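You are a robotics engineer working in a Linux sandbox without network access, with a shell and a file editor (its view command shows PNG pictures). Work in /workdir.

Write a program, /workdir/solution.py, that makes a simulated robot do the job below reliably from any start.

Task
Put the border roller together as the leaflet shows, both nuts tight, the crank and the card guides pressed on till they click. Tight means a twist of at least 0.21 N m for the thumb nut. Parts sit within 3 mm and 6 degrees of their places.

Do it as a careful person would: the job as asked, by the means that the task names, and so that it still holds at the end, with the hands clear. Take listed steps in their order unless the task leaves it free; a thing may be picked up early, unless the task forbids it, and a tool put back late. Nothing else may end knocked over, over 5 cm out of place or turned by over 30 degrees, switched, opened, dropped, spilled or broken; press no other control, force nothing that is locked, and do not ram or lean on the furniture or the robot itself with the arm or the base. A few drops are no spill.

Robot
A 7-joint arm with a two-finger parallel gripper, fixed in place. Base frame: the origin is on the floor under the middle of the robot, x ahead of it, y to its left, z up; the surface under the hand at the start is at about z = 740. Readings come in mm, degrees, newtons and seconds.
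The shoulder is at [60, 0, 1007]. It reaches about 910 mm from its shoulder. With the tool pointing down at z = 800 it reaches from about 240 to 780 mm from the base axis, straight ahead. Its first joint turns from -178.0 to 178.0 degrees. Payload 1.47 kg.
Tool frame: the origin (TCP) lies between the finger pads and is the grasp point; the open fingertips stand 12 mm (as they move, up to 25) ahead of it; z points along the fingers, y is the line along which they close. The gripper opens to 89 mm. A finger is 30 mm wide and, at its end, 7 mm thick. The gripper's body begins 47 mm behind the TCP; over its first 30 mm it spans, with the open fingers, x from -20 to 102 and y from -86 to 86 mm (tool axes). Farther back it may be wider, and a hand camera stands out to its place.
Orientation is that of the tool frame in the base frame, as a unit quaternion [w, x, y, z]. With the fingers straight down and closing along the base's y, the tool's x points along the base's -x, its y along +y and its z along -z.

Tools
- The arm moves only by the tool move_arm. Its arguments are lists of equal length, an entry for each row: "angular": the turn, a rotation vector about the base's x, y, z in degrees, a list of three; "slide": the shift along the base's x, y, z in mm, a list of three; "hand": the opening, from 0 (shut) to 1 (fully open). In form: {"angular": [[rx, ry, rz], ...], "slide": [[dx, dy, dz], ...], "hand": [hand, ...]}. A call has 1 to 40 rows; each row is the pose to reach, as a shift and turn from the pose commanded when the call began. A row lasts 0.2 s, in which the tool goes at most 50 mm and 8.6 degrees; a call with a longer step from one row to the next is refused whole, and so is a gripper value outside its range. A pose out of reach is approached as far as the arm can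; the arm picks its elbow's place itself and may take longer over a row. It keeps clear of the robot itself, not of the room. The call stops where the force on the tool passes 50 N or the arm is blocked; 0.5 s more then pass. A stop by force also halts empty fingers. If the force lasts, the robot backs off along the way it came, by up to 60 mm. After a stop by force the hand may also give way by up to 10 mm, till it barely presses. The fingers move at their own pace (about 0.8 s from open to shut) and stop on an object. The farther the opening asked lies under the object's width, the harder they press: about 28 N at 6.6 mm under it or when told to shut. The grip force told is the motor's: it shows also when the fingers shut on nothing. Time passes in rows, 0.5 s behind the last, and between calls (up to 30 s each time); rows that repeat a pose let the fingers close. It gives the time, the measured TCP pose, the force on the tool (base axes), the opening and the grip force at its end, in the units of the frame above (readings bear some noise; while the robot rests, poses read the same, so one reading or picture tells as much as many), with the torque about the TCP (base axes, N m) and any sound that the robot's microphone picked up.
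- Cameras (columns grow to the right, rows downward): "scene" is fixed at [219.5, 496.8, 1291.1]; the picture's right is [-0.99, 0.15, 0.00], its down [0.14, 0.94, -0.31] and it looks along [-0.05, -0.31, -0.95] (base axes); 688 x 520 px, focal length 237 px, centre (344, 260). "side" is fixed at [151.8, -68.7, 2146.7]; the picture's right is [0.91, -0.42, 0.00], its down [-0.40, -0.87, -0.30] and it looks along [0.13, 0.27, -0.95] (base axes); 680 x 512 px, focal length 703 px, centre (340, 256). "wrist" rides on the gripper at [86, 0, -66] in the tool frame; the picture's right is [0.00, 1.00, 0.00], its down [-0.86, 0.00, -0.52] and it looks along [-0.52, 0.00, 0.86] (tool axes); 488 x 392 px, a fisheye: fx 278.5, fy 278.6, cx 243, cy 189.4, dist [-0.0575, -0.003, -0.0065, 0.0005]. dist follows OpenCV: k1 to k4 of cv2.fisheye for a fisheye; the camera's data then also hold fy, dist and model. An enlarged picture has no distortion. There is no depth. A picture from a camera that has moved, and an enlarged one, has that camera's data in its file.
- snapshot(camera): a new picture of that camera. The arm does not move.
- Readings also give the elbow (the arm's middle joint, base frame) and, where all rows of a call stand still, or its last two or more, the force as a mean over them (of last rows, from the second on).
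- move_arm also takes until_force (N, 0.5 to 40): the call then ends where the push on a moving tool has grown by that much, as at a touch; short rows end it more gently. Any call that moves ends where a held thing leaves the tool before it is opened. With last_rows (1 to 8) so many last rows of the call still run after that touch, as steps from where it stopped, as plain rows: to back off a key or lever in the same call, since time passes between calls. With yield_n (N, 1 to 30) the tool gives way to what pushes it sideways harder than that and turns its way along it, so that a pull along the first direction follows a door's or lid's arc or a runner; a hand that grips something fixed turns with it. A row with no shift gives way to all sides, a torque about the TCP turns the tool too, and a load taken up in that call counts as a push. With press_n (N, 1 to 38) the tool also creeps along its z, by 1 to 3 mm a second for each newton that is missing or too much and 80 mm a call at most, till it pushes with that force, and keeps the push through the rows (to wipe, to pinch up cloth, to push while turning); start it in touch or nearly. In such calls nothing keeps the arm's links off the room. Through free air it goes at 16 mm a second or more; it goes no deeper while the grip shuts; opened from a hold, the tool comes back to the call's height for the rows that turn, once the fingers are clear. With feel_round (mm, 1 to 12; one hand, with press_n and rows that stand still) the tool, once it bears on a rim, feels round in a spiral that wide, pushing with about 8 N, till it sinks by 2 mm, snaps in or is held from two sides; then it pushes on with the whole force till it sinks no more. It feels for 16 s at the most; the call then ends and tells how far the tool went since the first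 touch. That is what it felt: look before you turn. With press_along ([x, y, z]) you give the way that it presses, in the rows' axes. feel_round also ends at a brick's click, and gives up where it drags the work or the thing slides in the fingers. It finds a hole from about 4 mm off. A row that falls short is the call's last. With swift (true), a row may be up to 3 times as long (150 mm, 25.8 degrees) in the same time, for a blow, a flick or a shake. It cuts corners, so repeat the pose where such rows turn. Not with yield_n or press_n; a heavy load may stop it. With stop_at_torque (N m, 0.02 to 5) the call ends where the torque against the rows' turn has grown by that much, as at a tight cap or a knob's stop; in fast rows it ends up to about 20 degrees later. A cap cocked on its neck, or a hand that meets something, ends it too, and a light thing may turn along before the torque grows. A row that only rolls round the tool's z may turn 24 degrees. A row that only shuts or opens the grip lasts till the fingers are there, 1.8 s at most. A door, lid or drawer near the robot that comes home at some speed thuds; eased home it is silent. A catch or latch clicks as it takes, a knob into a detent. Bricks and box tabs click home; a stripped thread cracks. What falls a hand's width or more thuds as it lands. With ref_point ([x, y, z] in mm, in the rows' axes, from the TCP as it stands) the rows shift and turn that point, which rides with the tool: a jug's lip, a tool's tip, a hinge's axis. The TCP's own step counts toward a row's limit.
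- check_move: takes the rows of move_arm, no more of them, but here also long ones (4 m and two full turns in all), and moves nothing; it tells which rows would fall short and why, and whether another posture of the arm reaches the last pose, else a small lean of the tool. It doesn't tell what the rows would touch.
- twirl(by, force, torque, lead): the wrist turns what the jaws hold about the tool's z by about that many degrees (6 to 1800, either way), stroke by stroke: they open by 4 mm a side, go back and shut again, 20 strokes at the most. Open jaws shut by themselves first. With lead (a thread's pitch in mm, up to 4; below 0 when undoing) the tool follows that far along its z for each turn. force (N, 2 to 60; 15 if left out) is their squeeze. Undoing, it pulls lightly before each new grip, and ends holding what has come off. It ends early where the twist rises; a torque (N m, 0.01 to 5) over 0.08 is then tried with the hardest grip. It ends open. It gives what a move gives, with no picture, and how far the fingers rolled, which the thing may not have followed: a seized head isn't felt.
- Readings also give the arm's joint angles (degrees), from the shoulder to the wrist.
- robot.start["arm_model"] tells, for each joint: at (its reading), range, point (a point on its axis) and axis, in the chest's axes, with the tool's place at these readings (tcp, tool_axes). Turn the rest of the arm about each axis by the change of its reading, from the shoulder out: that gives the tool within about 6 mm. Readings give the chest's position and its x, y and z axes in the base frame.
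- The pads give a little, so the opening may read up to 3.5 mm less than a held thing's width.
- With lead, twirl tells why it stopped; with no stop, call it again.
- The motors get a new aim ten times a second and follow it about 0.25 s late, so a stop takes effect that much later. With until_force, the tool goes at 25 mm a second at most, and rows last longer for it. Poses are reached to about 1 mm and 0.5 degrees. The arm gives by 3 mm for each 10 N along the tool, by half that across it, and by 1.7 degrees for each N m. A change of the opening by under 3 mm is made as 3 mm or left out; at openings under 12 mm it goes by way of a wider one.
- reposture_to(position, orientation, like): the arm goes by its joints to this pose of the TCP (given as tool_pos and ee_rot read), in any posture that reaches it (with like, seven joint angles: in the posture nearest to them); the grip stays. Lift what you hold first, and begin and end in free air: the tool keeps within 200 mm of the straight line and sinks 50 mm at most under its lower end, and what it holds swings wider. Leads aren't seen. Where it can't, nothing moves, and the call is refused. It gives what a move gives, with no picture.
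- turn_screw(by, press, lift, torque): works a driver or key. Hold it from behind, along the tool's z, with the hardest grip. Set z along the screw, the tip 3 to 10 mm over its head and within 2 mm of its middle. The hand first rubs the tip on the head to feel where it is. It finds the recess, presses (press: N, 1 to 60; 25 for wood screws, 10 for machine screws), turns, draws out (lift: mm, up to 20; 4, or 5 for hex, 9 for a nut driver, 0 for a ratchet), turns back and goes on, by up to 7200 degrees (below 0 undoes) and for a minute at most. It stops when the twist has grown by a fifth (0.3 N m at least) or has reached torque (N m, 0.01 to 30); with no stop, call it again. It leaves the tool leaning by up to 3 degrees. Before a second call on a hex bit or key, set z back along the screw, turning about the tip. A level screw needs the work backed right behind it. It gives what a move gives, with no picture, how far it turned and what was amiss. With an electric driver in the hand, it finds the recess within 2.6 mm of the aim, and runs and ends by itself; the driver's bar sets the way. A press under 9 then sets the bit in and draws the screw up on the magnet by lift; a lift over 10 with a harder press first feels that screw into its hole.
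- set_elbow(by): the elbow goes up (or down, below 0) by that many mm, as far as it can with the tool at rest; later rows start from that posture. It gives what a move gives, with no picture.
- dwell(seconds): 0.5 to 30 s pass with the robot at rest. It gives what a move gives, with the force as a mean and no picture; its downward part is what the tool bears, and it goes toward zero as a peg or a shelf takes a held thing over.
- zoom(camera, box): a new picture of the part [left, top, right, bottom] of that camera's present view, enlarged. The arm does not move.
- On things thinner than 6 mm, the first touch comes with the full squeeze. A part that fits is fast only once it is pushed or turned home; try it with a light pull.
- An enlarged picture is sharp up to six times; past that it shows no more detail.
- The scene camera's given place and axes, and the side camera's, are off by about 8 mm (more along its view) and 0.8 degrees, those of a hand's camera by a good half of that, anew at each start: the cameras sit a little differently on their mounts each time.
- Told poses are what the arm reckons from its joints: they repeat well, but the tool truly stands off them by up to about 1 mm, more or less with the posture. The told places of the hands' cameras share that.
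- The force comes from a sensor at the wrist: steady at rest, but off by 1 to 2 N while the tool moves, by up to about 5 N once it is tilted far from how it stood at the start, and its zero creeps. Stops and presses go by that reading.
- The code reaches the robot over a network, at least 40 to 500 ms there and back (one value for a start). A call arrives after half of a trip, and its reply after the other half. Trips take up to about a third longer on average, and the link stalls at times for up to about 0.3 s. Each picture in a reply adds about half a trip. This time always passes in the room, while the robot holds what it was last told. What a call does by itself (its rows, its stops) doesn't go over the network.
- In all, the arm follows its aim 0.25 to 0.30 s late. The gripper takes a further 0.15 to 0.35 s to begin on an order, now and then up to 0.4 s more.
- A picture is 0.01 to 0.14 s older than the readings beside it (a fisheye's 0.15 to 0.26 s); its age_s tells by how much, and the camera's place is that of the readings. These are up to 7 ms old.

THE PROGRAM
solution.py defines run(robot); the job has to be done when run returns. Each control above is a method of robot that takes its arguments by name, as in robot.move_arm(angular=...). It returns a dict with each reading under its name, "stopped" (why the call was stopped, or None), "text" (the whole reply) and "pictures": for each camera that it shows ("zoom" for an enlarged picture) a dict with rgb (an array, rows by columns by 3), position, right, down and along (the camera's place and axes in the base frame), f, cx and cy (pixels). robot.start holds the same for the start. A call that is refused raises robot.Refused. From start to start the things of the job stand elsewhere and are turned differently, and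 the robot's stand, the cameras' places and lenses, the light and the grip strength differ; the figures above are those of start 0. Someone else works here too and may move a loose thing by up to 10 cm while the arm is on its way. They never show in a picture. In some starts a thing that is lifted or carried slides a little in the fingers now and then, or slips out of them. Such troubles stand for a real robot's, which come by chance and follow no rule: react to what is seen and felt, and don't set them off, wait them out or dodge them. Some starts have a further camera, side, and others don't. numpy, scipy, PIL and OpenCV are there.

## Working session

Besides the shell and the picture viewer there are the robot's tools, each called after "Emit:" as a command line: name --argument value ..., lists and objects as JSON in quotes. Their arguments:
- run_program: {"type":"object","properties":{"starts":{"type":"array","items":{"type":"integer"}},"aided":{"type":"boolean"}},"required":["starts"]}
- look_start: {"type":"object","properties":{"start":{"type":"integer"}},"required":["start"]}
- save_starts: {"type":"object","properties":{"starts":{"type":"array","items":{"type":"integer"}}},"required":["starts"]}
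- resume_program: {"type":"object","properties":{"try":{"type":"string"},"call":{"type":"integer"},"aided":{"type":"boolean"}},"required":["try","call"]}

Start 0 reads:
time: 0.0
tool_pos: [183.3, 357.3, 1037.1]
ee_rot: [0.0, 0.0, 1.0, 0.0]
contact_force: [0.0, 0.0, 0.0]
moment: [0.0, 0.0, 0.0]
width: 88.7
grip_force: 0.0
joint angles: [70.2, -19.5, 0.7, 125.0, 0.2, 74.6, -109.2]
elbow: [42.9, -44.9, 1300.9]
chest position: [0.1, 0.1, 1006.8]
chest axes: [[1.0, 0.0, 0.0], [0.0, 1.0, 0.0], [0.0, 0.0, 1.0]]
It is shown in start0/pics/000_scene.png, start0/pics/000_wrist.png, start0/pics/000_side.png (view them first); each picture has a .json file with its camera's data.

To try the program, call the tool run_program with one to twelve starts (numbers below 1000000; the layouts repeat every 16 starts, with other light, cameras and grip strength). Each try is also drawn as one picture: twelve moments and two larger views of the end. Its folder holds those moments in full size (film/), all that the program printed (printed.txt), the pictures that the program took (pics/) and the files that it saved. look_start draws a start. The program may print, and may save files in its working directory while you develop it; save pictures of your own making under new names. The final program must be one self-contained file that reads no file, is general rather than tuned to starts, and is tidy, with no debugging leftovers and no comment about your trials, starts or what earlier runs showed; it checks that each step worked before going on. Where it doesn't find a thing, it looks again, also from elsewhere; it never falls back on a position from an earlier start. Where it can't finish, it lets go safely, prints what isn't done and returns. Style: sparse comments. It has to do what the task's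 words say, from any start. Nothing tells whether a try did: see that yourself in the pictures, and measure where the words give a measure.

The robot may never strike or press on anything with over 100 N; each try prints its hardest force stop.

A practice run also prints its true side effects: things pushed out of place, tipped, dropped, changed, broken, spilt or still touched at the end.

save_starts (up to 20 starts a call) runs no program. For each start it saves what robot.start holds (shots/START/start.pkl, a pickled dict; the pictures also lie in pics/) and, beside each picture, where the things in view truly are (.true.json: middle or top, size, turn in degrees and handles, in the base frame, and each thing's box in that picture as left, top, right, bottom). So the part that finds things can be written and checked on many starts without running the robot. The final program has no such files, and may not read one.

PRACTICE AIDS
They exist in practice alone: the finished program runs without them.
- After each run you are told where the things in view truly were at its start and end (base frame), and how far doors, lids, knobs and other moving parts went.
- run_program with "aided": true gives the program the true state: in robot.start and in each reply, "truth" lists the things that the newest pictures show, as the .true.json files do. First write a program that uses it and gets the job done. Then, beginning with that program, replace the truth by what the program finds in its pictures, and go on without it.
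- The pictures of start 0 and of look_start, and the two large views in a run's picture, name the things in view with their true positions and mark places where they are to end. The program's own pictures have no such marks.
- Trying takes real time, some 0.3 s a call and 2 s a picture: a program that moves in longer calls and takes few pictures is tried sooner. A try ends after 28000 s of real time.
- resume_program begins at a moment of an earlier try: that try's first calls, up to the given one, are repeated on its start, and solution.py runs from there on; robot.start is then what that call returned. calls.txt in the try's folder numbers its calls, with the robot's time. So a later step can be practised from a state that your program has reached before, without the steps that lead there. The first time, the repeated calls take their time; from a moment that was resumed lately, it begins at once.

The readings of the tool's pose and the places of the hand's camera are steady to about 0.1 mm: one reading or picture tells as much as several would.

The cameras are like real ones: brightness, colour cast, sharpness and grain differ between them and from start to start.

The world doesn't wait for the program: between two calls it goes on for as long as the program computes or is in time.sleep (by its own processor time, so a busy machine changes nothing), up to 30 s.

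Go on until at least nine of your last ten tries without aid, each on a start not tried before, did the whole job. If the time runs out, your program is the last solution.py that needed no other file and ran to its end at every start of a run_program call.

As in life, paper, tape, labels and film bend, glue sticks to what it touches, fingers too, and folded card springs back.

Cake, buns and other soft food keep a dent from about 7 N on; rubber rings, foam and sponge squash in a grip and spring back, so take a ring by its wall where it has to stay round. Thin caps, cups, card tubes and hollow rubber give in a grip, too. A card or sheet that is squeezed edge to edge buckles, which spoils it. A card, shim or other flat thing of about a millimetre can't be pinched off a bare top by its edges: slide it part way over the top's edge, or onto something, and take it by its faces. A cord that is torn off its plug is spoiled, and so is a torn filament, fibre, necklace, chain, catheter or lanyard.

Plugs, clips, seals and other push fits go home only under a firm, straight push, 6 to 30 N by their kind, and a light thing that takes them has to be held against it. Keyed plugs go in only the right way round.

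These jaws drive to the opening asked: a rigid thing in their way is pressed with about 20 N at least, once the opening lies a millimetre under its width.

```bash
cd /workdir; ls -laR . | head -50; cat start0/pics/*.json; nproc; free -g; python3 -V; pip list 2>/dev/null
```

```text
.:
total 16
drwxr-xr-x  4 agent agent 4096 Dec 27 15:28 .
drwxr-xr-x 22 root  root  4096 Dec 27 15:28 ..
drwxr-xr-x  2 agent agent 4096 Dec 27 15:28 pics
drwxr-xr-x  3 agent agent 4096 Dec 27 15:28 start0

./pics:
total 8
drwxr-xr-x 2 agent agent 4096 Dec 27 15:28 .
drwxr-xr-x 4 agent agent 4096 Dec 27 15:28 ..

./start0:
total 12
drwxr-xr-x 3 agent agent 4096 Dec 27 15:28 .
drwxr-xr-x 4 agent agent 4096 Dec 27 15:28 ..
drwxr-xr-x 2 agent agent 4096 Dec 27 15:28 pics

./start0/pics:
total 1400
drwxr-xr-x 2 agent agent   4096 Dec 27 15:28 .
drwxr-xr-x 3 agent agent   4096 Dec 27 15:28 ..
-rw-r--r-- 1 agent agent    196 Jan  1  1970 000_scene.json
-rw-r--r-- 1 agent agent 489656 Jan  1  1970 000_scene.png
-rw-r--r-- 1 agent agent    196 Jan  1  1970 000_side.json
-rw-r--r-- 1 agent agent 591218 Jan  1  1970 000_side.png
-rw-r--r-- 1 agent agent    270 Jan  1  1970 000_wrist.json
-rw-r--r-- 1 agent agent 326023 Jan  1  1970 000_wrist.png
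{"position": [219.5, 496.8, 1291.1], "right": [-0.9886, 0.1508, 0.0], "down": [0.1434, 0.9396, -0.3108], "along": [-0.0469, -0.3072, -0.9505], "f": 236.6, "cx": 344.0, "cy": 260.0, "age_s": 0.065}{"position": [151.8, -68.7, 2146.7], "right": [0.9082, -0.4186, 0.0], "down": [-0.3991, -0.8659, -0.3016], "along": [0.1263, 0.2739, -0.9534], "f": 703.4, "cx": 340.0, "cy": 256.0, "age_s": 0.068}{"position": [97.3, 358.8, 1102.8], "right": [-0.0005, 1.0, -0.0002], "down": [0.8562, 0.0006, 0.5166], "along": [0.5166, 0.0001, -0.8562], "f": 278.5, "cx": 243.0, "cy": 189.4, "fy": 278.6, "dist": [-0.0575, -0.003, -0.0065, 0.0005], "model": "fisheye", "age_s": 0.208}2
               total        used        free      shared  buff/cache   available
Mem:               3           0           3           0           0           3
Swap:              0           0           0
Python 3.13.15
```

View /workdir/start0/pics/000_scene.png

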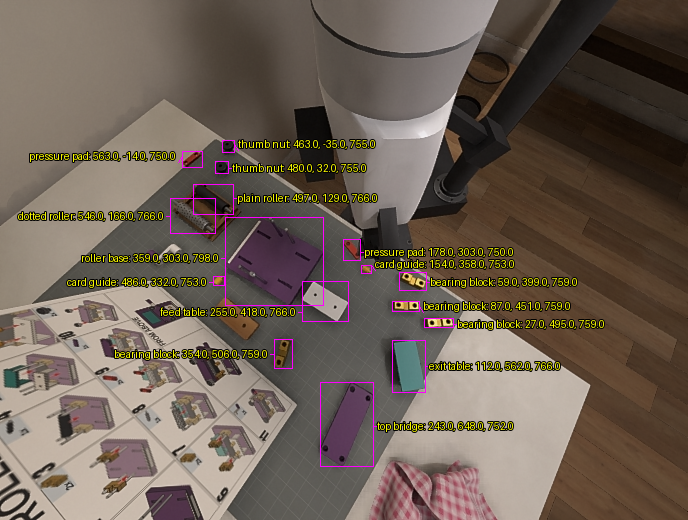

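View /workdir/start0/pics/000_wrist.png

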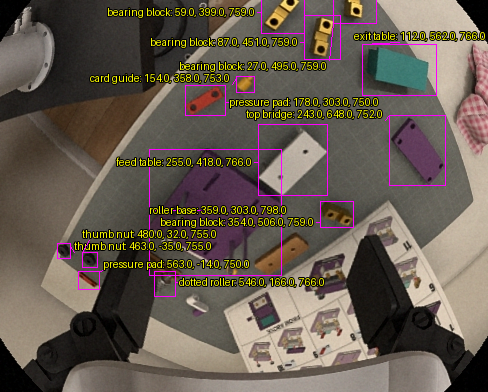

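View /workdir/start0/pics/000_side.png

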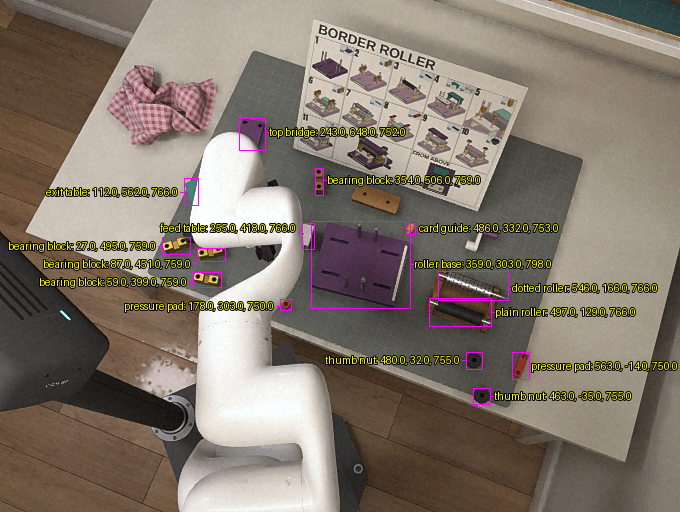

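Emit:
save_starts --starts '[0,1,2,3,4,5,6,7,8,9,10,11,12,13,14,15]'

```text
shots/0: start.pkl, pics/000_scene.true.json, pics/000_wrist.true.json, pics/000_side.true.json
shots/1: start.pkl, pics/000_scene.true.json, pics/000_wrist.true.json, pics/000_side.true.json
shots/2: start.pkl, pics/000_scene.true.json, pics/000_wrist.true.json, pics/000_side.true.json
shots/3: start.pkl, pics/000_scene.true.json, pics/000_wrist.true.json, pics/000_side.true.json
shots/4: start.pkl, pics/000_scene.true.json, pics/000_wrist.true.json, pics/000_side.true.json
shots/5: start.pkl, pics/000_scene.true.json, pics/000_wrist.true.json, pics/000_side.true.json
shots/6: start.pkl, pics/000_scene.true.json, pics/000_wrist.true.json, pics/000_side.true.json
shots/7: start.pkl, pics/000_scene.true.json, pics/000_wrist.true.json, pics/000_side.true.json
shots/8: start.pkl, pics/000_scene.true.json, pics/000_wrist.true.json, pics/000_side.true.json
shots/9: start.pkl, pics/000_scene.true.json, pics/000_wrist.true.json, pics/000_side.true.json
shots/10: start.pkl, pics/000_scene.true.json, pics/000_wrist.true.json, pics/000_side.true.json
shots/11: start.pkl, pics/000_scene.true.json, pics/000_wrist.true.json, pics/000_side.true.json
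shots/12: start.pkl, pics/000_scene.true.json, pics/000_wrist.true.json, pics/000_side.true.json
shots/13: start.pkl, pics/000_scene.true.json, pics/000_wrist.true.json, pics/000_side.true.json
shots/14: start.pkl, pics/000_scene.true.json, pics/000_wrist.true.json, pics/000_side.true.json
shots/15: start.pkl, pics/000_scene.true.json, pics/000_wrist.true.json, pics/000_side.true.json
```

Emit:
look_start --start 1

```text
time: 0.0
tool_pos: [383.5, -79.8, 1063.1]
ee_rot: [0.0, 0.0, 1.0, 0.0]
contact_force: [0.0, 0.0, 0.0]
moment: [0.0, 0.0, 0.0]
width: 88.8
grip_force: 0.1
joint angles: [-34.6, -29.9, 15.9, 127.7, 7.9, 81.2, 158.0]
elbow: [-16.2, 70.0, 1286.1]
chest position: [0.0, 0.3, 1006.9]
chest axes: [[1.0, 0.0, 0.0], [0.0, 1.0, 0.0], [0.0, 0.0, 1.0]]
pictures: runs/002_start1/pics/000_scene.png, runs/002_start1/pics/000_wrist.png, runs/002_start1/pics/000_side.png
```

```bash
cd /workdir; cat shots/0/pics/000_side.true.json; echo; python3 -c "
import pickle
s=pickle.load(open('shots/0/start.pkl','rb'))
for k,v in s.items():
    if k!='pictures': print(k,':',v)
print({k:{a:(b if a!='rgb' else b.shape) for a,b in v.items()} for k,v in s['pictures'].items()})
"; ls shots/0 shots/0/pics; python3 -c "import numpy,scipy,cv2,PIL;print(numpy.__version__,scipy.__version__,cv2.__version__,PIL.__version__)"; python3 -c "import matplotlib"; which gcc cc clang
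```

```text
{"time_s": 0.0, "things": [{"name": "roller base", "centre": [359.0, 303.0, 798.0], "size": [140.0, 176.0, 105.0], "yaw": 52.0, "tilt": 0, "foot_top_z": [746.0, 851.0], "box": [311, 221, 410, 308]}, {"name": "bearing block", "centre": [354.0, 506.0, 759.0], "size": [16.0, 50.0, 27.0], "yaw": -23.0, "tilt": 0, "foot_top_z": [746.0, 773.0], "box": [315, 168, 323, 195]}, {"name": "bearing block", "centre": [87.0, 451.0, 759.0], "size": [16.0, 50.0, 27.0], "yaw": 80.0, "tilt": 0, "foot_top_z": [746.0, 773.0], "box": [197, 248, 225, 261]}, {"name": "bearing block", "centre": [59.0, 399.0, 759.0], "size": [16.0, 50.0, 27.0], "yaw": -124.0, "tilt": 0, "foot_top_z": [746.0, 773.0], "box": [193, 272, 221, 287]}, {"name": "bearing block", "centre": [27.0, 495.0, 759.0], "size": [16.0, 50.0, 27.0], "yaw": -95.0, "tilt": 0, "foot_top_z": [746.0, 773.0], "box": [162, 237, 190, 254]}, {"name": "pressure pad", "centre": [178.0, 303.0, 750.0], "size": [16.0, 50.0, 8.0], "yaw": 30.0, "tilt": 0, "foot_top_z": [746.0, 754.0], "box": [280, 299, 291, 310]}, {"name": "pressure pad", "centre": [563.0, -14.0, 750.0], "size": [16.0, 50.0, 8.0], "yaw": -49.0, "tilt": 0, "foot_top_z": [746.0, 754.0], "box": [512, 352, 529, 379]}, {"name": "plain roller", "centre": [497.0, 129.0, 766.0], "size": [26.0, 26.0, 128.0], "yaw": 45.0, "tilt": 90, "foot_top_z": [751.0, 781.0], "box": [429, 298, 491, 326]}, {"name": "dotted roller", "centre": [546.0, 166.0, 766.0], "size": [26.0, 26.0, 145.0], "yaw": 45.0, "tilt": 90, "foot_top_z": [751.0, 781.0], "box": [438, 271, 508, 300]}, {"name": "feed table", "centre": [255.0, 418.0, 766.0], "size": [86.0, 44.0, 40.0], "yaw": 140.0, "tilt": 0, "foot_top_z": [746.0, 786.0], "box": [302, 223, 314, 249]}, {"name": "exit table", "centre": [112.0, 562.0, 766.0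], "size": [86.0, 44.0, 40.0], "yaw": 89.0, "tilt": 0, "foot_top_z": [746.0, 786.0], "box": [184, 178, 198, 205]}, {"name": "top bridge", "centre": [243.0, 648.0, 752.0], "size": [130.0, 50.0, 12.0], "yaw": 54.0, "tilt": 0, "foot_top_z": [746.0, 758.0], "box": [239, 118, 265, 150]}, {"name": "card guide", "centre": [154.0, 358.0, 753.0], "size": [14.0, 14.0, 22.0], "yaw": 138.0, "tilt": 90, "foot_top_z": [746.0, 760.0]}, {"name": "card guide", "centre": [486.0, 332.0, 753.0], "size": [14.0, 14.0, 22.0], "yaw": -136.0, "tilt": 90, "foot_top_z": [746.0, 760.0], "box": [406, 223, 415, 234]}, {"name": "thumb nut", "centre": [463.0, -35.0, 755.0], "size": [30.0, 30.0, 18.0], "yaw": 153.0, "tilt": 0, "foot_top_z": [746.0, 764.0], "box": [473, 388, 490, 404]}, {"name": "thumb nut", "centre": [480.0, 32.0, 755.0], "size": [30.0, 30.0, 18.0], "yaw": 71.0, "tilt": 0, "foot_top_z": [746.0, 764.0], "box": [466, 352, 482, 369]}]}
stopped : None
text : time: 0.0
tool_pos: [183.3, 357.3, 1037.1]
ee_rot: [0.0, 0.0, 1.0, 0.0]
contact_force: [0.0, 0.0, 0.0]
moment: [0.0, 0.0, 0.0]
width: 88.7
grip_force: 0.0
joint angles: [70.2, -19.5, 0.7, 125.0, 0.2, 74.6, -109.2]
elbow: [42.9, -44.9, 1300.9]
chest position: [0.1, 0.1, 1006.8]
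chest axes: [[1.0, 0.0, 0.0], [0.0, 1.0, 0.0], [0.0, 0.0, 1.0]]
time : 0.0
tool_pos : [183.3, 357.3, 1037.1]
ee_rot : [0.0, 0.0, 1.0, 0.0]
contact_force : [0.0, 0.0, 0.0]
moment : [0.0, 0.0, 0.0]
width : 88.7
grip_force : 0.0
joint angles : [70.2, -19.5, 0.7, 125.0, 0.2, 74.6, -109.2]
elbow : [42.9, -44.9, 1300.9]
chest position : [0.1, 0.1, 1006.8]
chest axes : [[1.0, 0.0, 0.0], [0.0, 1.0, 0.0], [0.0, 0.0, 1.0]]
arm_model : {'at': [70.15, -19.52, 0.7, 124.98, 0.23, 74.57, -109.24], 'range': [[-175.0, 175.0], [-116.0, 118.0], [-175.0, 175.0], [-3.0, 181.0], [-175.0, 175.0], [-95.0, 178.0], [-175.0, 175.0]], 'point': [[60.0, 0.0, 0.0], [60.0, 0.0, 0.0], [26.8, -92.1, 276.2], [43.0, -45.3, 293.7], [158.3, 285.9, 277.1], [158.3, 285.9, 277.1], [183.4, 357.6, 180.1]], 'axis': [[0.0, 0.0, 1.0], [-0.9406, 0.3395, 0.0], [-0.1135, -0.3143, 0.9425], [-0.9444, 0.3287, -0.0041], [0.3179, 0.9099, -0.2665], [-0.9441, 0.3297, -0.0002], [0.0, -0.0005, -1.0]], 'slides': [False, False, False, False, False, False, False], 'tcp': [183.4, 357.5, 30.3], 'tool_axes': [[-1.0, 0.0003, 0.0], [0.0003, 1.0, -0.0005], [0.0, -0.0005, -1.0]]}
{'scene': {'position': array([ 219.5,  496.8, 1291.1]), 'right': array([-0.9886,  0.1508,  0.    ]), 'down': array([ 0.1434,  0.9396, -0.3108]), 'along': array([-0.0469, -0.3072, -0.9505]), 'f': 236.6, 'cx': 344.0, 'cy': 260.0, 'age_s': 0.065, 'rgb': (520, 688, 3)}, 'wrist': {'position': array([  97.3,  358.8, 1102.8]), 'right': array([-5.e-04,  1.e+00, -2.e-04]), 'down': array([8.562e-01, 6.000e-04, 5.166e-01]), 'along': array([ 5.166e-01,  1.000e-04, -8.562e-01]), 'f': 278.5, 'cx': 243.0, 'cy': 189.4, 'fy': 278.6, 'dist': array([-0.0575, -0.003 , -0.0065,  0.0005]), 'model': 'fisheye', 'age_s': 0.208, 'rgb': (392, 488, 3)}, 'side': {'position': array([ 151.8,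  -68.7, 2146.7]), 'right': array([ 0.9082, -0.4186,  0.    ]), 'down': array([-0.3991, -0.8659, -0.3016]), 'along': array([ 0.1263,  0.2739, -0.9534]), 'f': 703.4, 'cx': 340.0, 'cy': 256.0, 'age_s': 0.068, 'rgb': (512, 680, 3)}}
shots/0:
pics
start.pkl

shots/0/pics:
000_scene.json
000_scene.png
000_scene.true.json
000_side.json
000_side.png
000_side.true.json
000_wrist.json
000_wrist.png
000_wrist.true.json
2.3.5 1.16.1 4.12.0 12.3.0Traceback (most recent call last):
  File "<string>", line 1, in <module>
    import matplotlib
ModuleNotFoundError: No module named 'matplotlib'
which: no gcc in (/usr/local/sbin:/usr/local/bin:/usr/sbin:/usr/bin:/sbin:/bin)
which: no cc in (/usr/local/sbin:/usr/local/bin:/usr/sbin:/usr/bin:/sbin:/bin)
which: no clang in (/usr/local/sbin:/usr/local/bin:/usr/sbin:/usr/bin:/sbin:/bin)
```

View /workdir/runs/002_start1/pics/000_scene.png

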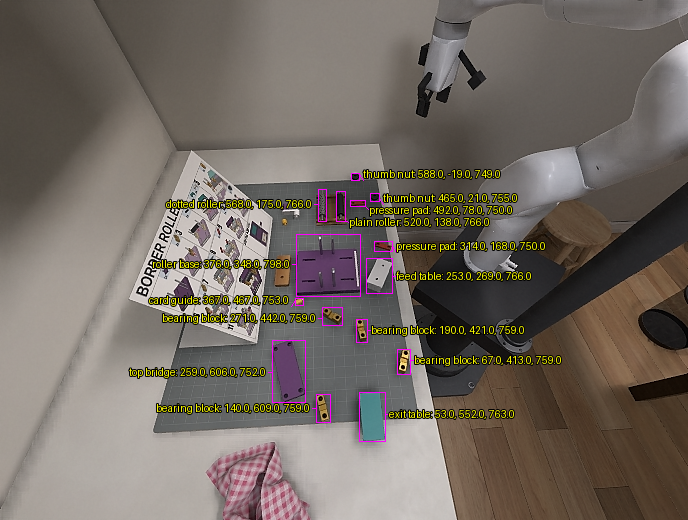

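View /workdir/runs/002_start1/pics/000_side.png

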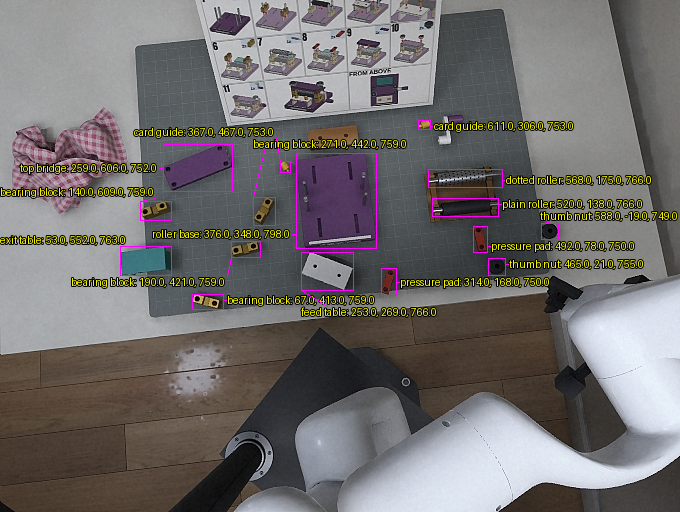

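```bash
cd /workdir; cat > /tmp/a.py <<'E'
import pickle,json,numpy as np,cv2,glob
for i in range(16):
    s=pickle.load(open(f'shots/{i}/start.pkl','rb'))
    print('---',i,s['tool_pos'],s['joint angles'],list(s['pictures']), s['chest position'])
    for c in ('scene','side','wrist'):
        if c in s['pictures']:
            p=s['pictures'][c];print('  ',c,p['position'],p['along'],p['f'],p['cx'],p['cy'],p['rgb'].shape,p.get('dist'))
    th={}
    for f in glob.glob(f'shots/{i}/pics/*.true.json'):
        for t in json.load(open(f))['things']:
            th[(t['name'],tuple(t['centre']))]=t
    for k in sorted(th): t=th[k];print('     ',t['name'],t['centre'],t['yaw'],t['tilt'],t['foot_top_z'])
E
python3 /tmp/a.py > /tmp/all.txt; head -130 /tmp/all.txt; grep -e '---' -e base /tmp/all.txt
python3 -c "
import pickle,numpy as np,cv2
for k in range(2):
  ims=[]
  for i in range(8*k,8*k+8):
    s=pickle.load(open(f'shots/{i}/start.pkl','rb'));ims.append(cv2.resize(s['pictures']['scene']['rgb'][...,::-1],(688,520)))
  ims.append(ims[0]*0)
  cv2.imwrite(f'/tmp/m{k}.png',np.vstack([np.hstack(ims[3*j:3*j+3]) for j in range(3)]))
"
```

```text
--- 0 [183.3, 357.3, 1037.1] [70.2, -19.5, 0.7, 125.0, 0.2, 74.6, -109.2] ['scene', 'wrist', 'side'] [0.1, 0.1, 1006.8]
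   scene [ 219.5  496.8 1291.1] [-0.0469 -0.3072 -0.9505] 236.6 344.0 260.0 (520, 688, 3) None
   side [ 151.8  -68.7 2146.7] [ 0.1263  0.2739 -0.9534] 703.4 340.0 256.0 (512, 680, 3) None
   wrist [  97.3  358.8 1102.8] [ 5.166e-01  1.000e-04 -8.562e-01] 278.5 243.0 189.4 (392, 488, 3) [-0.0575 -0.003  -0.0065  0.0005]
      bearing block [27.0, 495.0, 759.0] -95.0 0 [746.0, 773.0]
      bearing block [59.0, 399.0, 759.0] -124.0 0 [746.0, 773.0]
      bearing block [87.0, 451.0, 759.0] 80.0 0 [746.0, 773.0]
      bearing block [354.0, 506.0, 759.0] -23.0 0 [746.0, 773.0]
      card guide [154.0, 358.0, 753.0] 138.0 90 [746.0, 760.0]
      card guide [486.0, 332.0, 753.0] -136.0 90 [746.0, 760.0]
      dotted roller [546.0, 166.0, 766.0] 45.0 90 [751.0, 781.0]
      exit table [112.0, 562.0, 766.0] 89.0 0 [746.0, 786.0]
      feed table [255.0, 418.0, 766.0] 140.0 0 [746.0, 786.0]
      plain roller [497.0, 129.0, 766.0] 45.0 90 [751.0, 781.0]
      pressure pad [178.0, 303.0, 750.0] 30.0 0 [746.0, 754.0]
      pressure pad [563.0, -14.0, 750.0] -49.0 0 [746.0, 754.0]
      roller base [359.0, 303.0, 798.0] 52.0 0 [746.0, 851.0]
      thumb nut [463.0, -35.0, 755.0] 153.0 0 [746.0, 764.0]
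      thumb nut [480.0, 32.0, 755.0] 71.0 0 [746.0, 764.0]
      top bridge [243.0, 648.0, 752.0] 54.0 0 [746.0, 758.0]
--- 1 [383.5, -79.8, 1063.1] [-34.6, -29.9, 15.9, 127.7, 7.9, 81.2, 158.0] ['scene', 'wrist', 'side'] [0.0, 0.3, 1006.9]
   scene [  54.1  645.5 1452.5] [ 0.3864 -0.424  -0.8191] 282.4 344.0 260.0 (520, 688, 3) None
   side [ 148.6  159.  1835.8] [ 0.1328  0.1041 -0.9857] 560.7 340.0 256.0 (512, 680, 3) None
   wrist [ 297.9  -80.7 1128.5] [ 5.173e-01 -6.000e-04 -8.558e-01] 278.5 243.0 189.4 (392, 488, 3) [-0.0575 -0.003  -0.0065  0.0005]
      bearing block [67.0, 413.0, 759.0] -156.0 0 [746.0, 773.0]
      bearing block [140.0, 609.0, 759.0] 59.0 0 [746.0, 773.0]
      bearing block [190.0, 421.0, 759.0] -128.0 0 [746.0, 773.0]
      bearing block [271.0, 442.0, 759.0] -80.0 0 [746.0, 773.0]
      card guide [367.0, 467.0, 753.0] -69.0 90 [746.0, 760.0]
      card guide [611.0, 306.0, 753.0] 123.0 90 [746.0, 760.0]
      dotted roller [568.0, 175.0, 766.0] 45.0 90 [751.0, 781.0]
      exit table [53.0, 552.0, 763.0] 135.0 5 [740.0, 787.0]
      feed table [253.0, 269.0, 766.0] 107.0 0 [746.0, 786.0]
      plain roller [520.0, 138.0, 766.0] 45.0 90 [751.0, 781.0]
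      pressure pad [314.0, 168.0, 750.0] -69.0 0 [746.0, 754.0]
      pressure pad [492.0, 78.0, 750.0] 138.0 0 [746.0, 754.0]
      roller base [376.0, 348.0, 798.0] -45.0 0 [746.0, 851.0]
      thumb nut [465.0, 21.0, 755.0] 161.0 0 [746.0, 764.0]
      thumb nut [588.0, -19.0, 749.0] 74.0 0 [740.0, 758.0]
      top bridge [259.0, 606.0, 752.0] -28.0 0 [746.0, 758.0]
--- 2 [439.2, 69.8, 1041.0] [85.8, -41.1, -55.7, 121.0, -32.9, 85.8, -139.6] ['scene', 'wrist', 'side'] [-0.0, 0.0, 1006.9]
   scene [ 223.2  500.2 1291.1] [ 0.3042  0.012  -0.9525] 230.6 344.0 260.0 (520, 688, 3) None
   side [ 296.2   40.5 1835.7] [ 0.0019  0.2524 -0.9676] 648.7 340.0 256.0 (512, 680, 3) None
   wrist [ 353.8   69.3 1106.3] [ 0.518   0.0027 -0.8554] 278.5 243.0 189.4 (392, 488, 3) [-0.0575 -0.003  -0.0065  0.0005]
      bearing block [72.0, 589.0, 758.0] 70.0 11 [740.0, 776.0]
      bearing block [116.0, 519.0, 759.0] 35.0 0 [746.0, 773.0]
      bearing block [125.0, 426.0, 759.0] 148.0 0 [746.0, 773.0]
      bearing block [397.0, 525.0, 759.0] -98.0 0 [746.0, 773.0]
      card guide [321.0, 363.0, 753.0] 112.0 90 [746.0, 760.0]
      card guide [367.0, 570.0, 753.0] -13.0 90 [746.0, 760.0]
      dotted roller [592.0, 193.0, 766.0] 46.0 90 [751.0, 781.0]
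      exit table [237.0, 533.0, 766.0] -29.0 0 [746.0, 786.0]
      feed table [245.0, 380.0, 766.0] 135.0 0 [746.0, 786.0]
      plain roller [544.0, 156.0, 766.0] 46.0 90 [751.0, 781.0]
      pressure pad [415.0, 166.0, 750.0] -50.0 0 [746.0, 754.0]
      pressure pad [692.0, 112.0, 750.0] -79.0 0 [746.0, 754.0]
      roller base [433.0, 336.0, 798.0] 134.0 0 [746.0, 851.0]
      thumb nut [566.0, -17.0, 755.0] -34.0 0 [746.0, 764.0]
      thumb nut [711.0, 248.0, 755.0] -38.0 0 [746.0, 764.0]
      top bridge [278.0, 656.0, 752.0] -97.0 0 [746.0, 758.0]
--- 3 [409.2, -18.3, 1128.8] [-89.5, -52.3, 47.2, 109.8, 37.4, 107.4, 136.9] ['scene', 'wrist', 'side'] [-0.1, 0.2, 1007.0]
   scene [  56.7  499.9 1453. ] [ 0.6413 -0.0072 -0.7673] 230.6 344.0 260.0 (520, 688, 3) None
   side [ 289.6  220.5 1853. ] [-0.0122  0.0851 -0.9963] 589.8 340.0 256.0 (512, 680, 3) None
   wrist [ 322.   -16.9 1194.1] [ 0.5172 -0.002  -0.8558] 278.5 243.0 189.4 (392, 488, 3) [-0.0575 -0.003  -0.0065  0.0005]
      bearing block [42.0, 541.0, 759.0] 104.0 0 [746.0, 773.0]
      bearing block [221.0, 597.0, 759.0] 176.0 0 [746.0, 773.0]
      bearing block [235.0, 682.0, 759.0] -85.0 0 [746.0, 773.0]
      bearing block [476.0, 271.0, 759.0] -150.0 0 [746.0, 773.0]
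      card guide [385.0, 517.0, 753.0] -5.0 90 [746.0, 760.0]
      card guide [606.0, 340.0, 753.0] 151.0 90 [746.0, 760.0]
      dotted roller [584.0, 199.0, 766.0] 43.0 90 [751.0, 781.0]
      exit table [137.0, 640.0, 763.0] 126.0 5 [740.0, 787.0]
      feed table [269.0, 478.0, 766.0] -47.0 0 [746.0, 786.0]
      plain roller [534.0, 165.0, 766.0] 43.0 90 [751.0, 781.0]
      pressure pad [339.0, 214.0, 750.0] -15.0 0 [746.0, 754.0]
      pressure pad [526.0, -13.0, 750.0] -178.0 0 [746.0, 754.0]
      roller base [399.0, 380.0, 798.0] -47.0 0 [746.0, 851.0]
      thumb nut [665.0, 211.0, 755.0] 132.0 0 [746.0, 764.0]
      thumb nut [701.0, 165.0, 755.0] -46.0 0 [746.0, 764.0]
      top bridge [331.0, 566.0, 752.0] -122.0 0 [746.0, 758.0]
--- 4 [442.1, 300.5, 1031.8] [35.0, 1.3, 3.2, 104.8, 0.0, 73.9, -141.7] ['scene', 'wrist', 'side'] [-0.0, -0.1, 1007.0]
   scene [  54.   496.  1292.2] [ 0.3845 -0.3822 -0.8403] 253.2 344.0 260.0 (520, 688, 3) None
   side [ 191.6  108.6 2157.3] [ 0.1837  0.1382 -0.9732] 703.4 340.0 256.0 (512, 680, 3) None
   wrist [ 355.1  299.8 1097.4] [ 0.518   0.0011 -0.8554] 278.5 243.0 189.4 (392, 488, 3) [-0.0575 -0.003  -0.0065  0.0005]
      bearing block [187.0, 483.0, 759.0] 57.0 0 [746.0, 773.0]
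      bearing block [218.0, 554.0, 759.0] -145.0 0 [746.0, 773.0]
      bearing block [269.0, 433.0, 759.0] 113.0 0 [746.0, 773.0]
      bearing block [498.0, 165.0, 759.0] -134.0 0 [746.0, 773.0]
      card guide [452.0, 216.0, 753.0] 141.0 90 [746.0, 760.0]
      card guide [516.0, 467.0, 753.0] -73.0 90 [746.0, 760.0]
      dotted roller [701.0, 151.0, 766.0] 43.0 90 [751.0, 781.0]
      exit table [341.0, 487.0, 766.0] 66.0 0 [746.0, 786.0]
      feed table [404.0, 410.0, 766.0] -146.0 0 [746.0, 786.0]
      plain roller [651.0, 116.0, 766.0] 43.0 90 [751.0, 781.0]
      pressure pad [607.0, 60.0, 750.0] -173.0 0 [746.0, 754.0]
      pressure pad [711.0, 307.0, 750.0] 18.0 0 [746.0, 754.0]
      roller base [514.0, 330.0, 798.0] -47.0 0 [746.0, 851.0]
      thumb nut [627.0, -3.0, 755.0] -104.0 0 [746.0, 764.0]
      thumb nut [828.0, 183.0, 755.0] 64.0 0 [746.0, 764.0]
      top bridge [431.0, 621.0, 752.0] -143.0 0 [746.0, 758.0]
--- 5 [138.8, 363.1, 1102.4] [77.3, -20.2, 0.4, 114.9, 0.1, 85.3, -102.4] ['scene', 'wrist', 'side'] [-0.1, 0.1, 1007.0]
   scene [ 397.6  644.2 1292.6] [-0.2258 -0.55   -0.8041] 230.6 344.0 260.0 (520, 688, 3) None
   side [ 317.3   56.  1838.9] [ 0.1185  0.2269 -0.9667] 633.0 340.0 256.0 (512, 680, 3) None
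   wrist [  52.8  361.6 1167.8] [ 5.176e-01  1.000e-04 -8.556e-01] 278.5 243.0 189.4 (392, 488, 3) [-0.0575 -0.003  -0.0065  0.0005]
      bearing block [195.0, 452.0, 759.0] -165.0 0 [746.0, 773.0]
      bearing block [205.0, 363.0, 759.0] -54.0 0 [746.0, 773.0]
      bearing block [388.0, 596.0, 759.0] 79.0 0 [746.0, 773.0]
      bearing block [530.0, 193.0, 759.0] 161.0 0 [746.0, 773.0]
      card guide [305.0, 279.0, 753.0] 11.0 90 [746.0, 760.0]
      card guide [467.0, 484.0, 753.0] -132.0 90 [746.0, 760.0]
      dotted roller [667.0, 132.0, 766.0] 46.0 90 [751.0, 781.0]
      exit table [79.0, 458.0, 763.0] 59.0 11 [739.0, 787.0]
      feed table [393.0, 446.0, 766.0] -128.0 0 [746.0, 786.0]
      plain roller [620.0, 95.0, 766.0] 46.0 90 [751.0, 781.0]
      pressure pad [533.0, 104.0, 750.0] -168.0 0 [746.0, 754.0]
      pressure pad [747.0, 129.0, 750.0] 53.0 0 [746.0, 754.0]
      roller base [472.0, 302.0, 798.0] -44.0 0 [746.0, 851.0]
      thumb nut [551.0, 9.0, 755.0] -38.0 0 [746.0, 764.0]
      thumb nut [672.0, -61.0, 755.0] 147.0 0 [746.0, 764.0]
      top bridge [189.0, 550.0, 752.0] -42.0 0 [746.0, 758.0]
--- 6 [436.1, -154.3, 1049.5] [-42.0, -14.9, 17.3, 118.1, 4.5, 76.1, 153.8] ['scene', 'wrist', 'side'] [0.0, -0.1, 1007.0]
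   scene [ 217.8  643.3 1453.3] [-0.2085 -0.6418 -0.738 ] 319.9 344.0 260.0 (520, 688, 3) None
   side [ 246.   -13.4 2208.3] [ 5.810e-02 -6.000e-04 -9.983e-01] 703.4 340.0 256.0 (512, 680, 3) None
   wrist [ 349.9 -155.  1114.9] [ 5.175e-01 -7.000e-04 -8.557e-01] 278.5 243.0 189.4 (392, 488, 3) [-0.0575 -0.003  -0.0065  0.0005]
      bearing block [274.0, 167.0, 759.0] -63.0 0 [746.0, 773.0]
      bearing block [347.0, 164.0, 759.0] -169.0 0 [746.0, 773.0]
      bearing block [348.0, 86.0, 759.0] -9.0 0 [746.0, 773.0]
      bearing block [435.0, 179.0, 759.0] 67.0 0 [746.0, 773.0]
      card guide [517.0, 38.0, 753.0] 17.0 90 [746.0, 760.0]
      card guide [582.0, -140.0, 753.0] 9.0 90 [746.0, 760.0]
--- 0 [183.3, 357.3, 1037.1] [70.2, -19.5, 0.7, 125.0, 0.2, 74.6, -109.2] ['scene', 'wrist', 'side'] [0.1, 0.1, 1006.8]
      roller base [359.0, 303.0, 798.0] 52.0 0 [746.0, 851.0]
--- 1 [383.5, -79.8, 1063.1] [-34.6, -29.9, 15.9, 127.7, 7.9, 81.2, 158.0] ['scene', 'wrist', 'side'] [0.0, 0.3, 1006.9]
      roller base [376.0, 348.0, 798.0] -45.0 0 [746.0, 851.0]
--- 2 [439.2, 69.8, 1041.0] [85.8, -41.1, -55.7, 121.0, -32.9, 85.8, -139.6] ['scene', 'wrist', 'side'] [-0.0, 0.0, 1006.9]
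      roller base [433.0, 336.0, 798.0] 134.0 0 [746.0, 851.0]
--- 3 [409.2, -18.3, 1128.8] [-89.5, -52.3, 47.2, 109.8, 37.4, 107.4, 136.9] ['scene', 'wrist', 'side'] [-0.1, 0.2, 1007.0]
      roller base [399.0, 380.0, 798.0] -47.0 0 [746.0, 851.0]
--- 4 [442.1, 300.5, 1031.8] [35.0, 1.3, 3.2, 104.8, 0.0, 73.9, -141.7] ['scene', 'wrist', 'side'] [-0.0, -0.1, 1007.0]
      roller base [514.0, 330.0, 798.0] -47.0 0 [746.0, 851.0]
--- 5 [138.8, 363.1, 1102.4] [77.3, -20.2, 0.4, 114.9, 0.1, 85.3, -102.4] ['scene', 'wrist', 'side'] [-0.1, 0.1, 1007.0]
      roller base [472.0, 302.0, 798.0] -44.0 0 [746.0, 851.0]
--- 6 [436.1, -154.3, 1049.5] [-42.0, -14.9, 17.3, 118.1, 4.5, 76.1, 153.8] ['scene', 'wrist', 'side'] [0.0, -0.1, 1007.0]
      roller base [408.0, -111.0, 798.0] -24.0 0 [746.0, 851.0]
--- 7 [177.6, 351.5, 1063.3] [71.2, -21.1, 0.3, 122.1, 0.1, 79.0, -108.6] ['scene', 'wrist', 'side'] [0.0, -0.1, 1007.0]
      roller base [434.0, 183.0, 798.0] 9.0 0 [746.0, 851.0]
--- 8 [478.7, -91.6, 1101.0] [-54.8, -12.3, 37.3, 105.1, 7.3, 84.6, 161.2] ['scene', 'wrist', 'side'] [-0.0, 0.1, 1006.9]
      roller base [506.0, 274.0, 798.0] -43.0 0 [746.0, 851.0]
--- 9 [457.2, 73.0, 1077.5] [94.5, -41.8, -58.7, 111.5, -34.6, 92.8, -138.2] ['scene', 'wrist', 'side'] [0.1, 0.0, 1006.9]
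      roller base [430.0, 327.0, 798.0] -46.0 0 [746.0, 851.0]
--- 10 [391.0, -26.9, 1106.5] [69.3, -49.0, -43.9, 117.6, -32.1, 100.3, -149.3] ['scene', 'wrist', 'side'] [-0.1, 0.0, 1007.0]
      roller base [451.0, 383.0, 798.0] -46.0 0 [746.0, 851.0]
--- 11 [442.8, 286.6, 1121.4] [35.0, 1.1, 1.8, 90.3, 0.0, 88.7, -143.2] ['scene', 'wrist', 'side'] [0.2, -0.0, 1007.0]
      roller base [437.0, 256.0, 798.0] 139.0 0 [746.0, 851.0]
--- 12 [391.5, -17.9, 1096.0] [80.7, -57.7, -45.9, 118.4, -38.9, 105.2, -140.1] ['scene', 'wrist', 'side'] [-0.0, 0.1, 1007.1]
      roller base [507.0, 203.0, 798.0] -143.0 0 [746.0, 851.0]
--- 13 [426.8, -35.8, 1129.9] [-89.7, -45.8, 50.3, 107.1, 34.5, 103.6, 139.4] ['scene', 'wrist', 'side'] [0.0, -0.0, 1007.0]
      roller base [457.0, -111.0, 798.0] -90.0 0 [746.0, 851.0]
--- 14 [343.4, 408.7, 1118.1] [54.9, 5.0, 0.4, 86.2, 0.0, 88.8, -124.7] ['scene', 'wrist', 'side'] [-0.3, -0.0, 1007.1]
      roller base [264.0, 445.0, 798.0] -48.0 0 [746.0, 851.0]
--- 15 [156.1, 497.3, 1105.7] [78.5, 6.3, 0.6, 86.6, -0.1, 87.1, -100.9] ['scene', 'wrist', 'side'] [0.1, -0.1, 1006.9]
      roller base [513.0, 298.0, 798.0] -80.0 0 [746.0, 851.0]
```

View /tmp/m0.png

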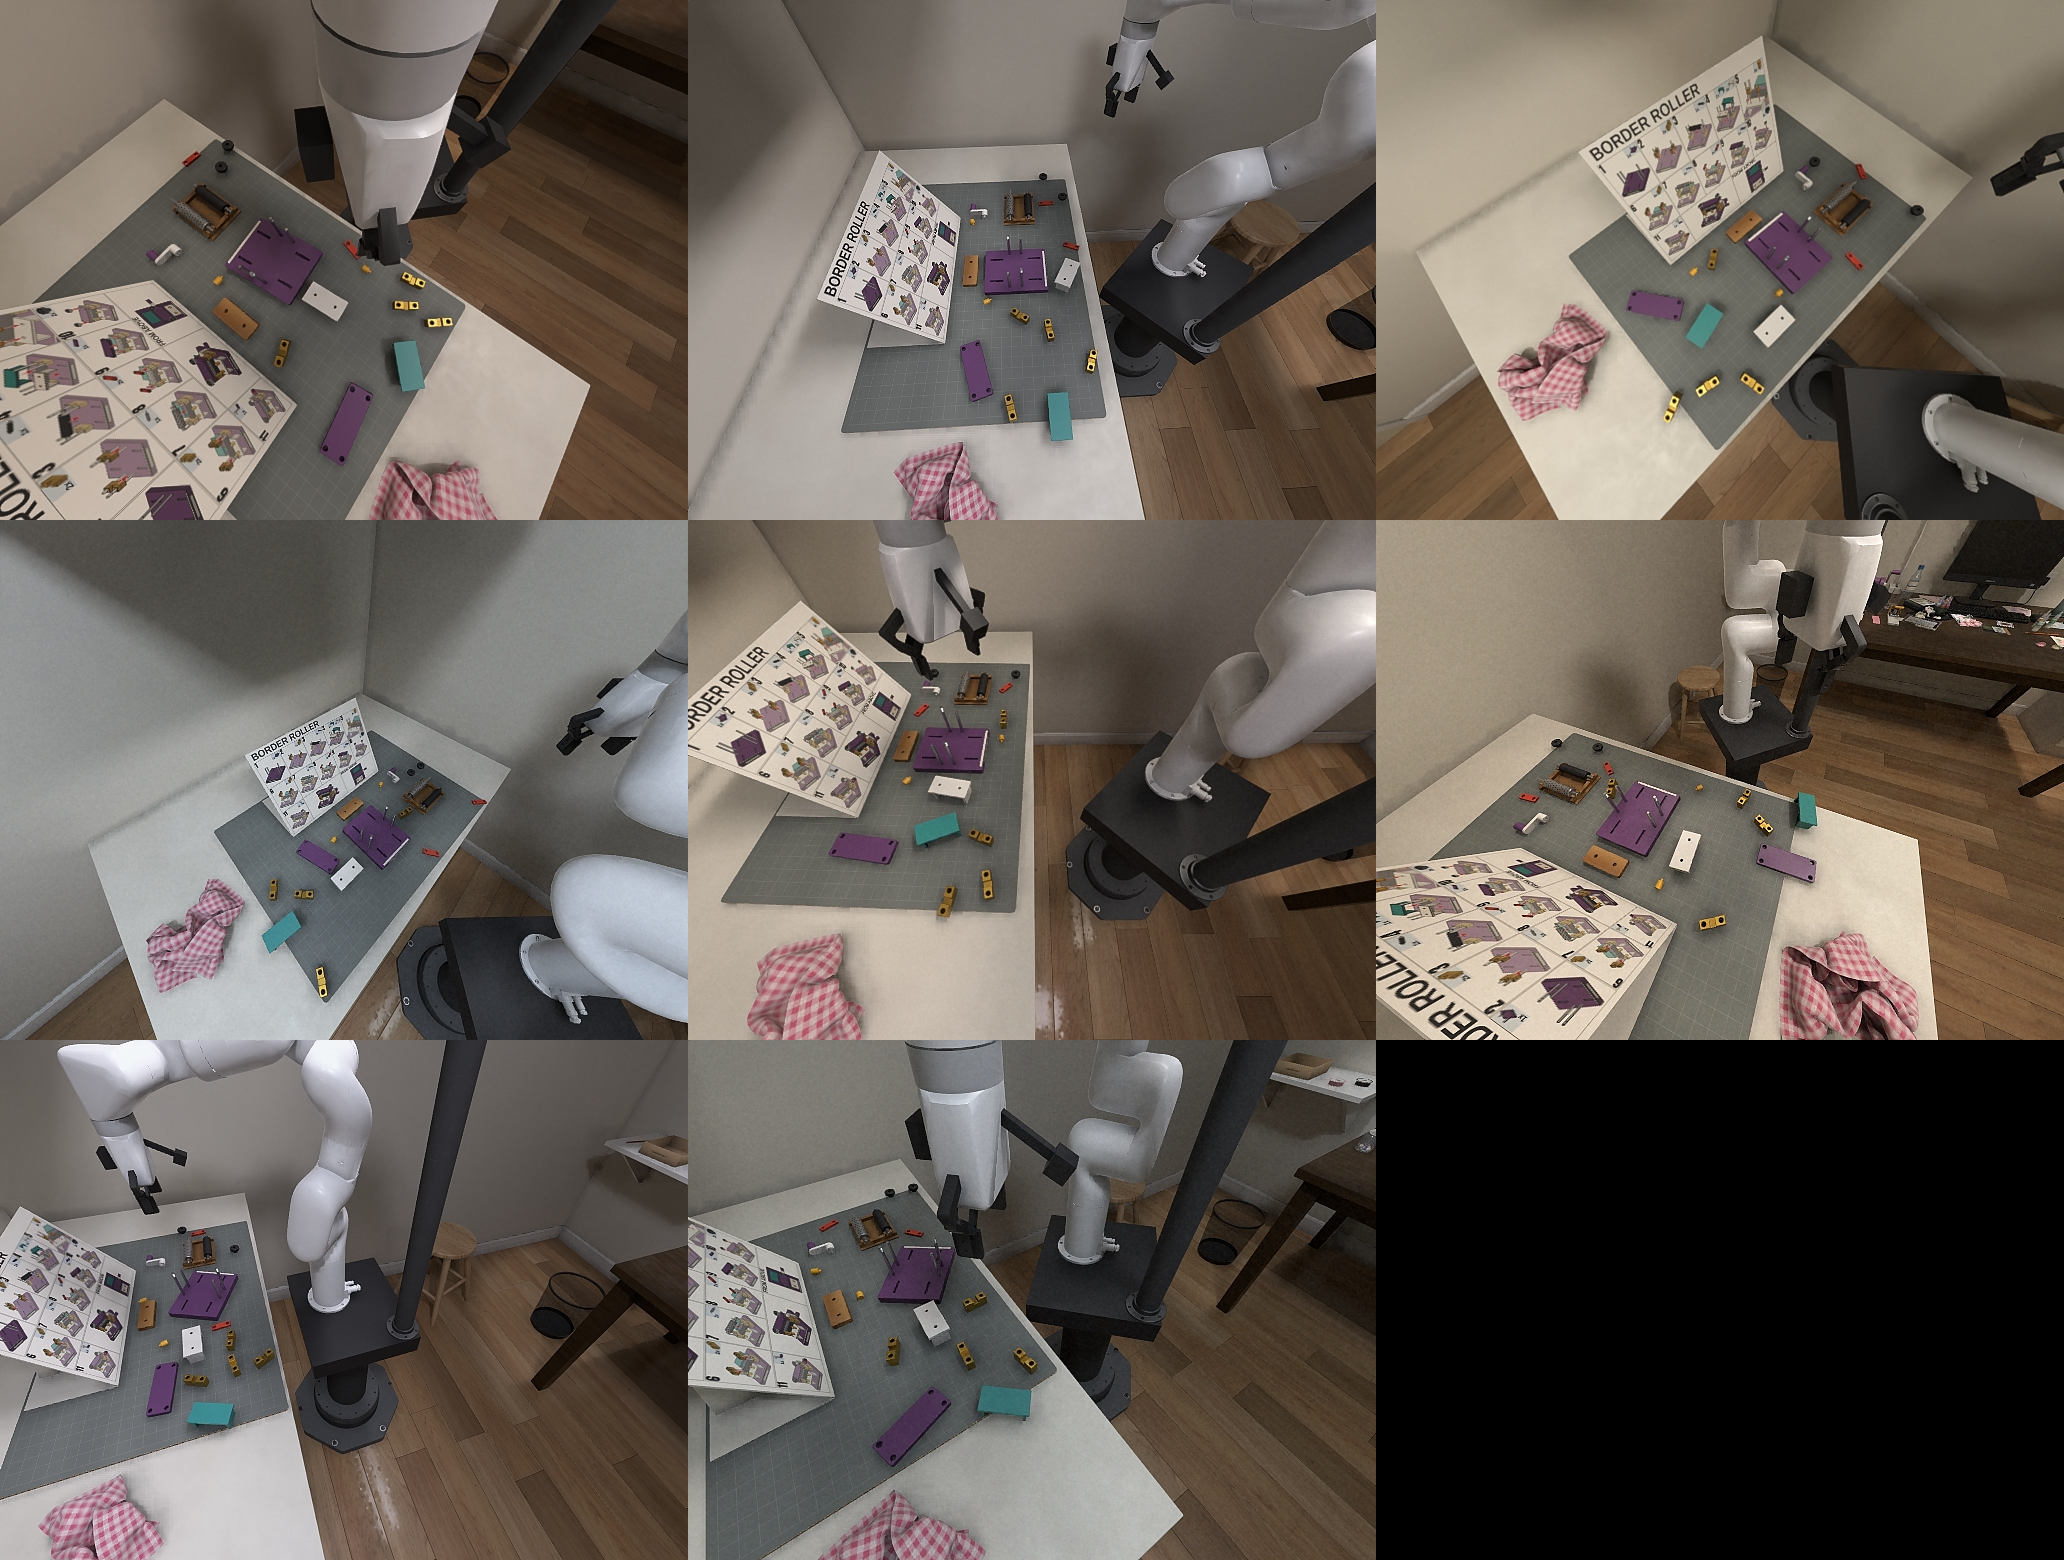

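```bash
cd /workdir; cat > solution.py <<'E'
import cv2, numpy as np
def run(robot):
    def z(cam, box, name):
        r = robot.zoom(camera=cam, box=box)
        p = r['pictures']['zoom']
        print(name, {k:(v if k!='rgb' else v.shape) for k,v in p.items()})
        cv2.imwrite(name+'.png', p['rgb'][...,::-1])
        return r
    r=z('side',[295,15,535,215],'leaf_all')
    print(r['text']); print(r.get('truth'))
    z('side',[300,30,420,120],'leaf_a')
    z('side',[405,60,525,150],'leaf_b')
    z('side',[295,100,415,190],'leaf_c')
    z('side',[390,120,510,210],'leaf_d')
    z('side',[300,210,420,310],'base')
    z('side',[420,220,530,335],'rollers')
    z('side',[340,170,430,240],'wood')
E
```

```text
(no output)
```

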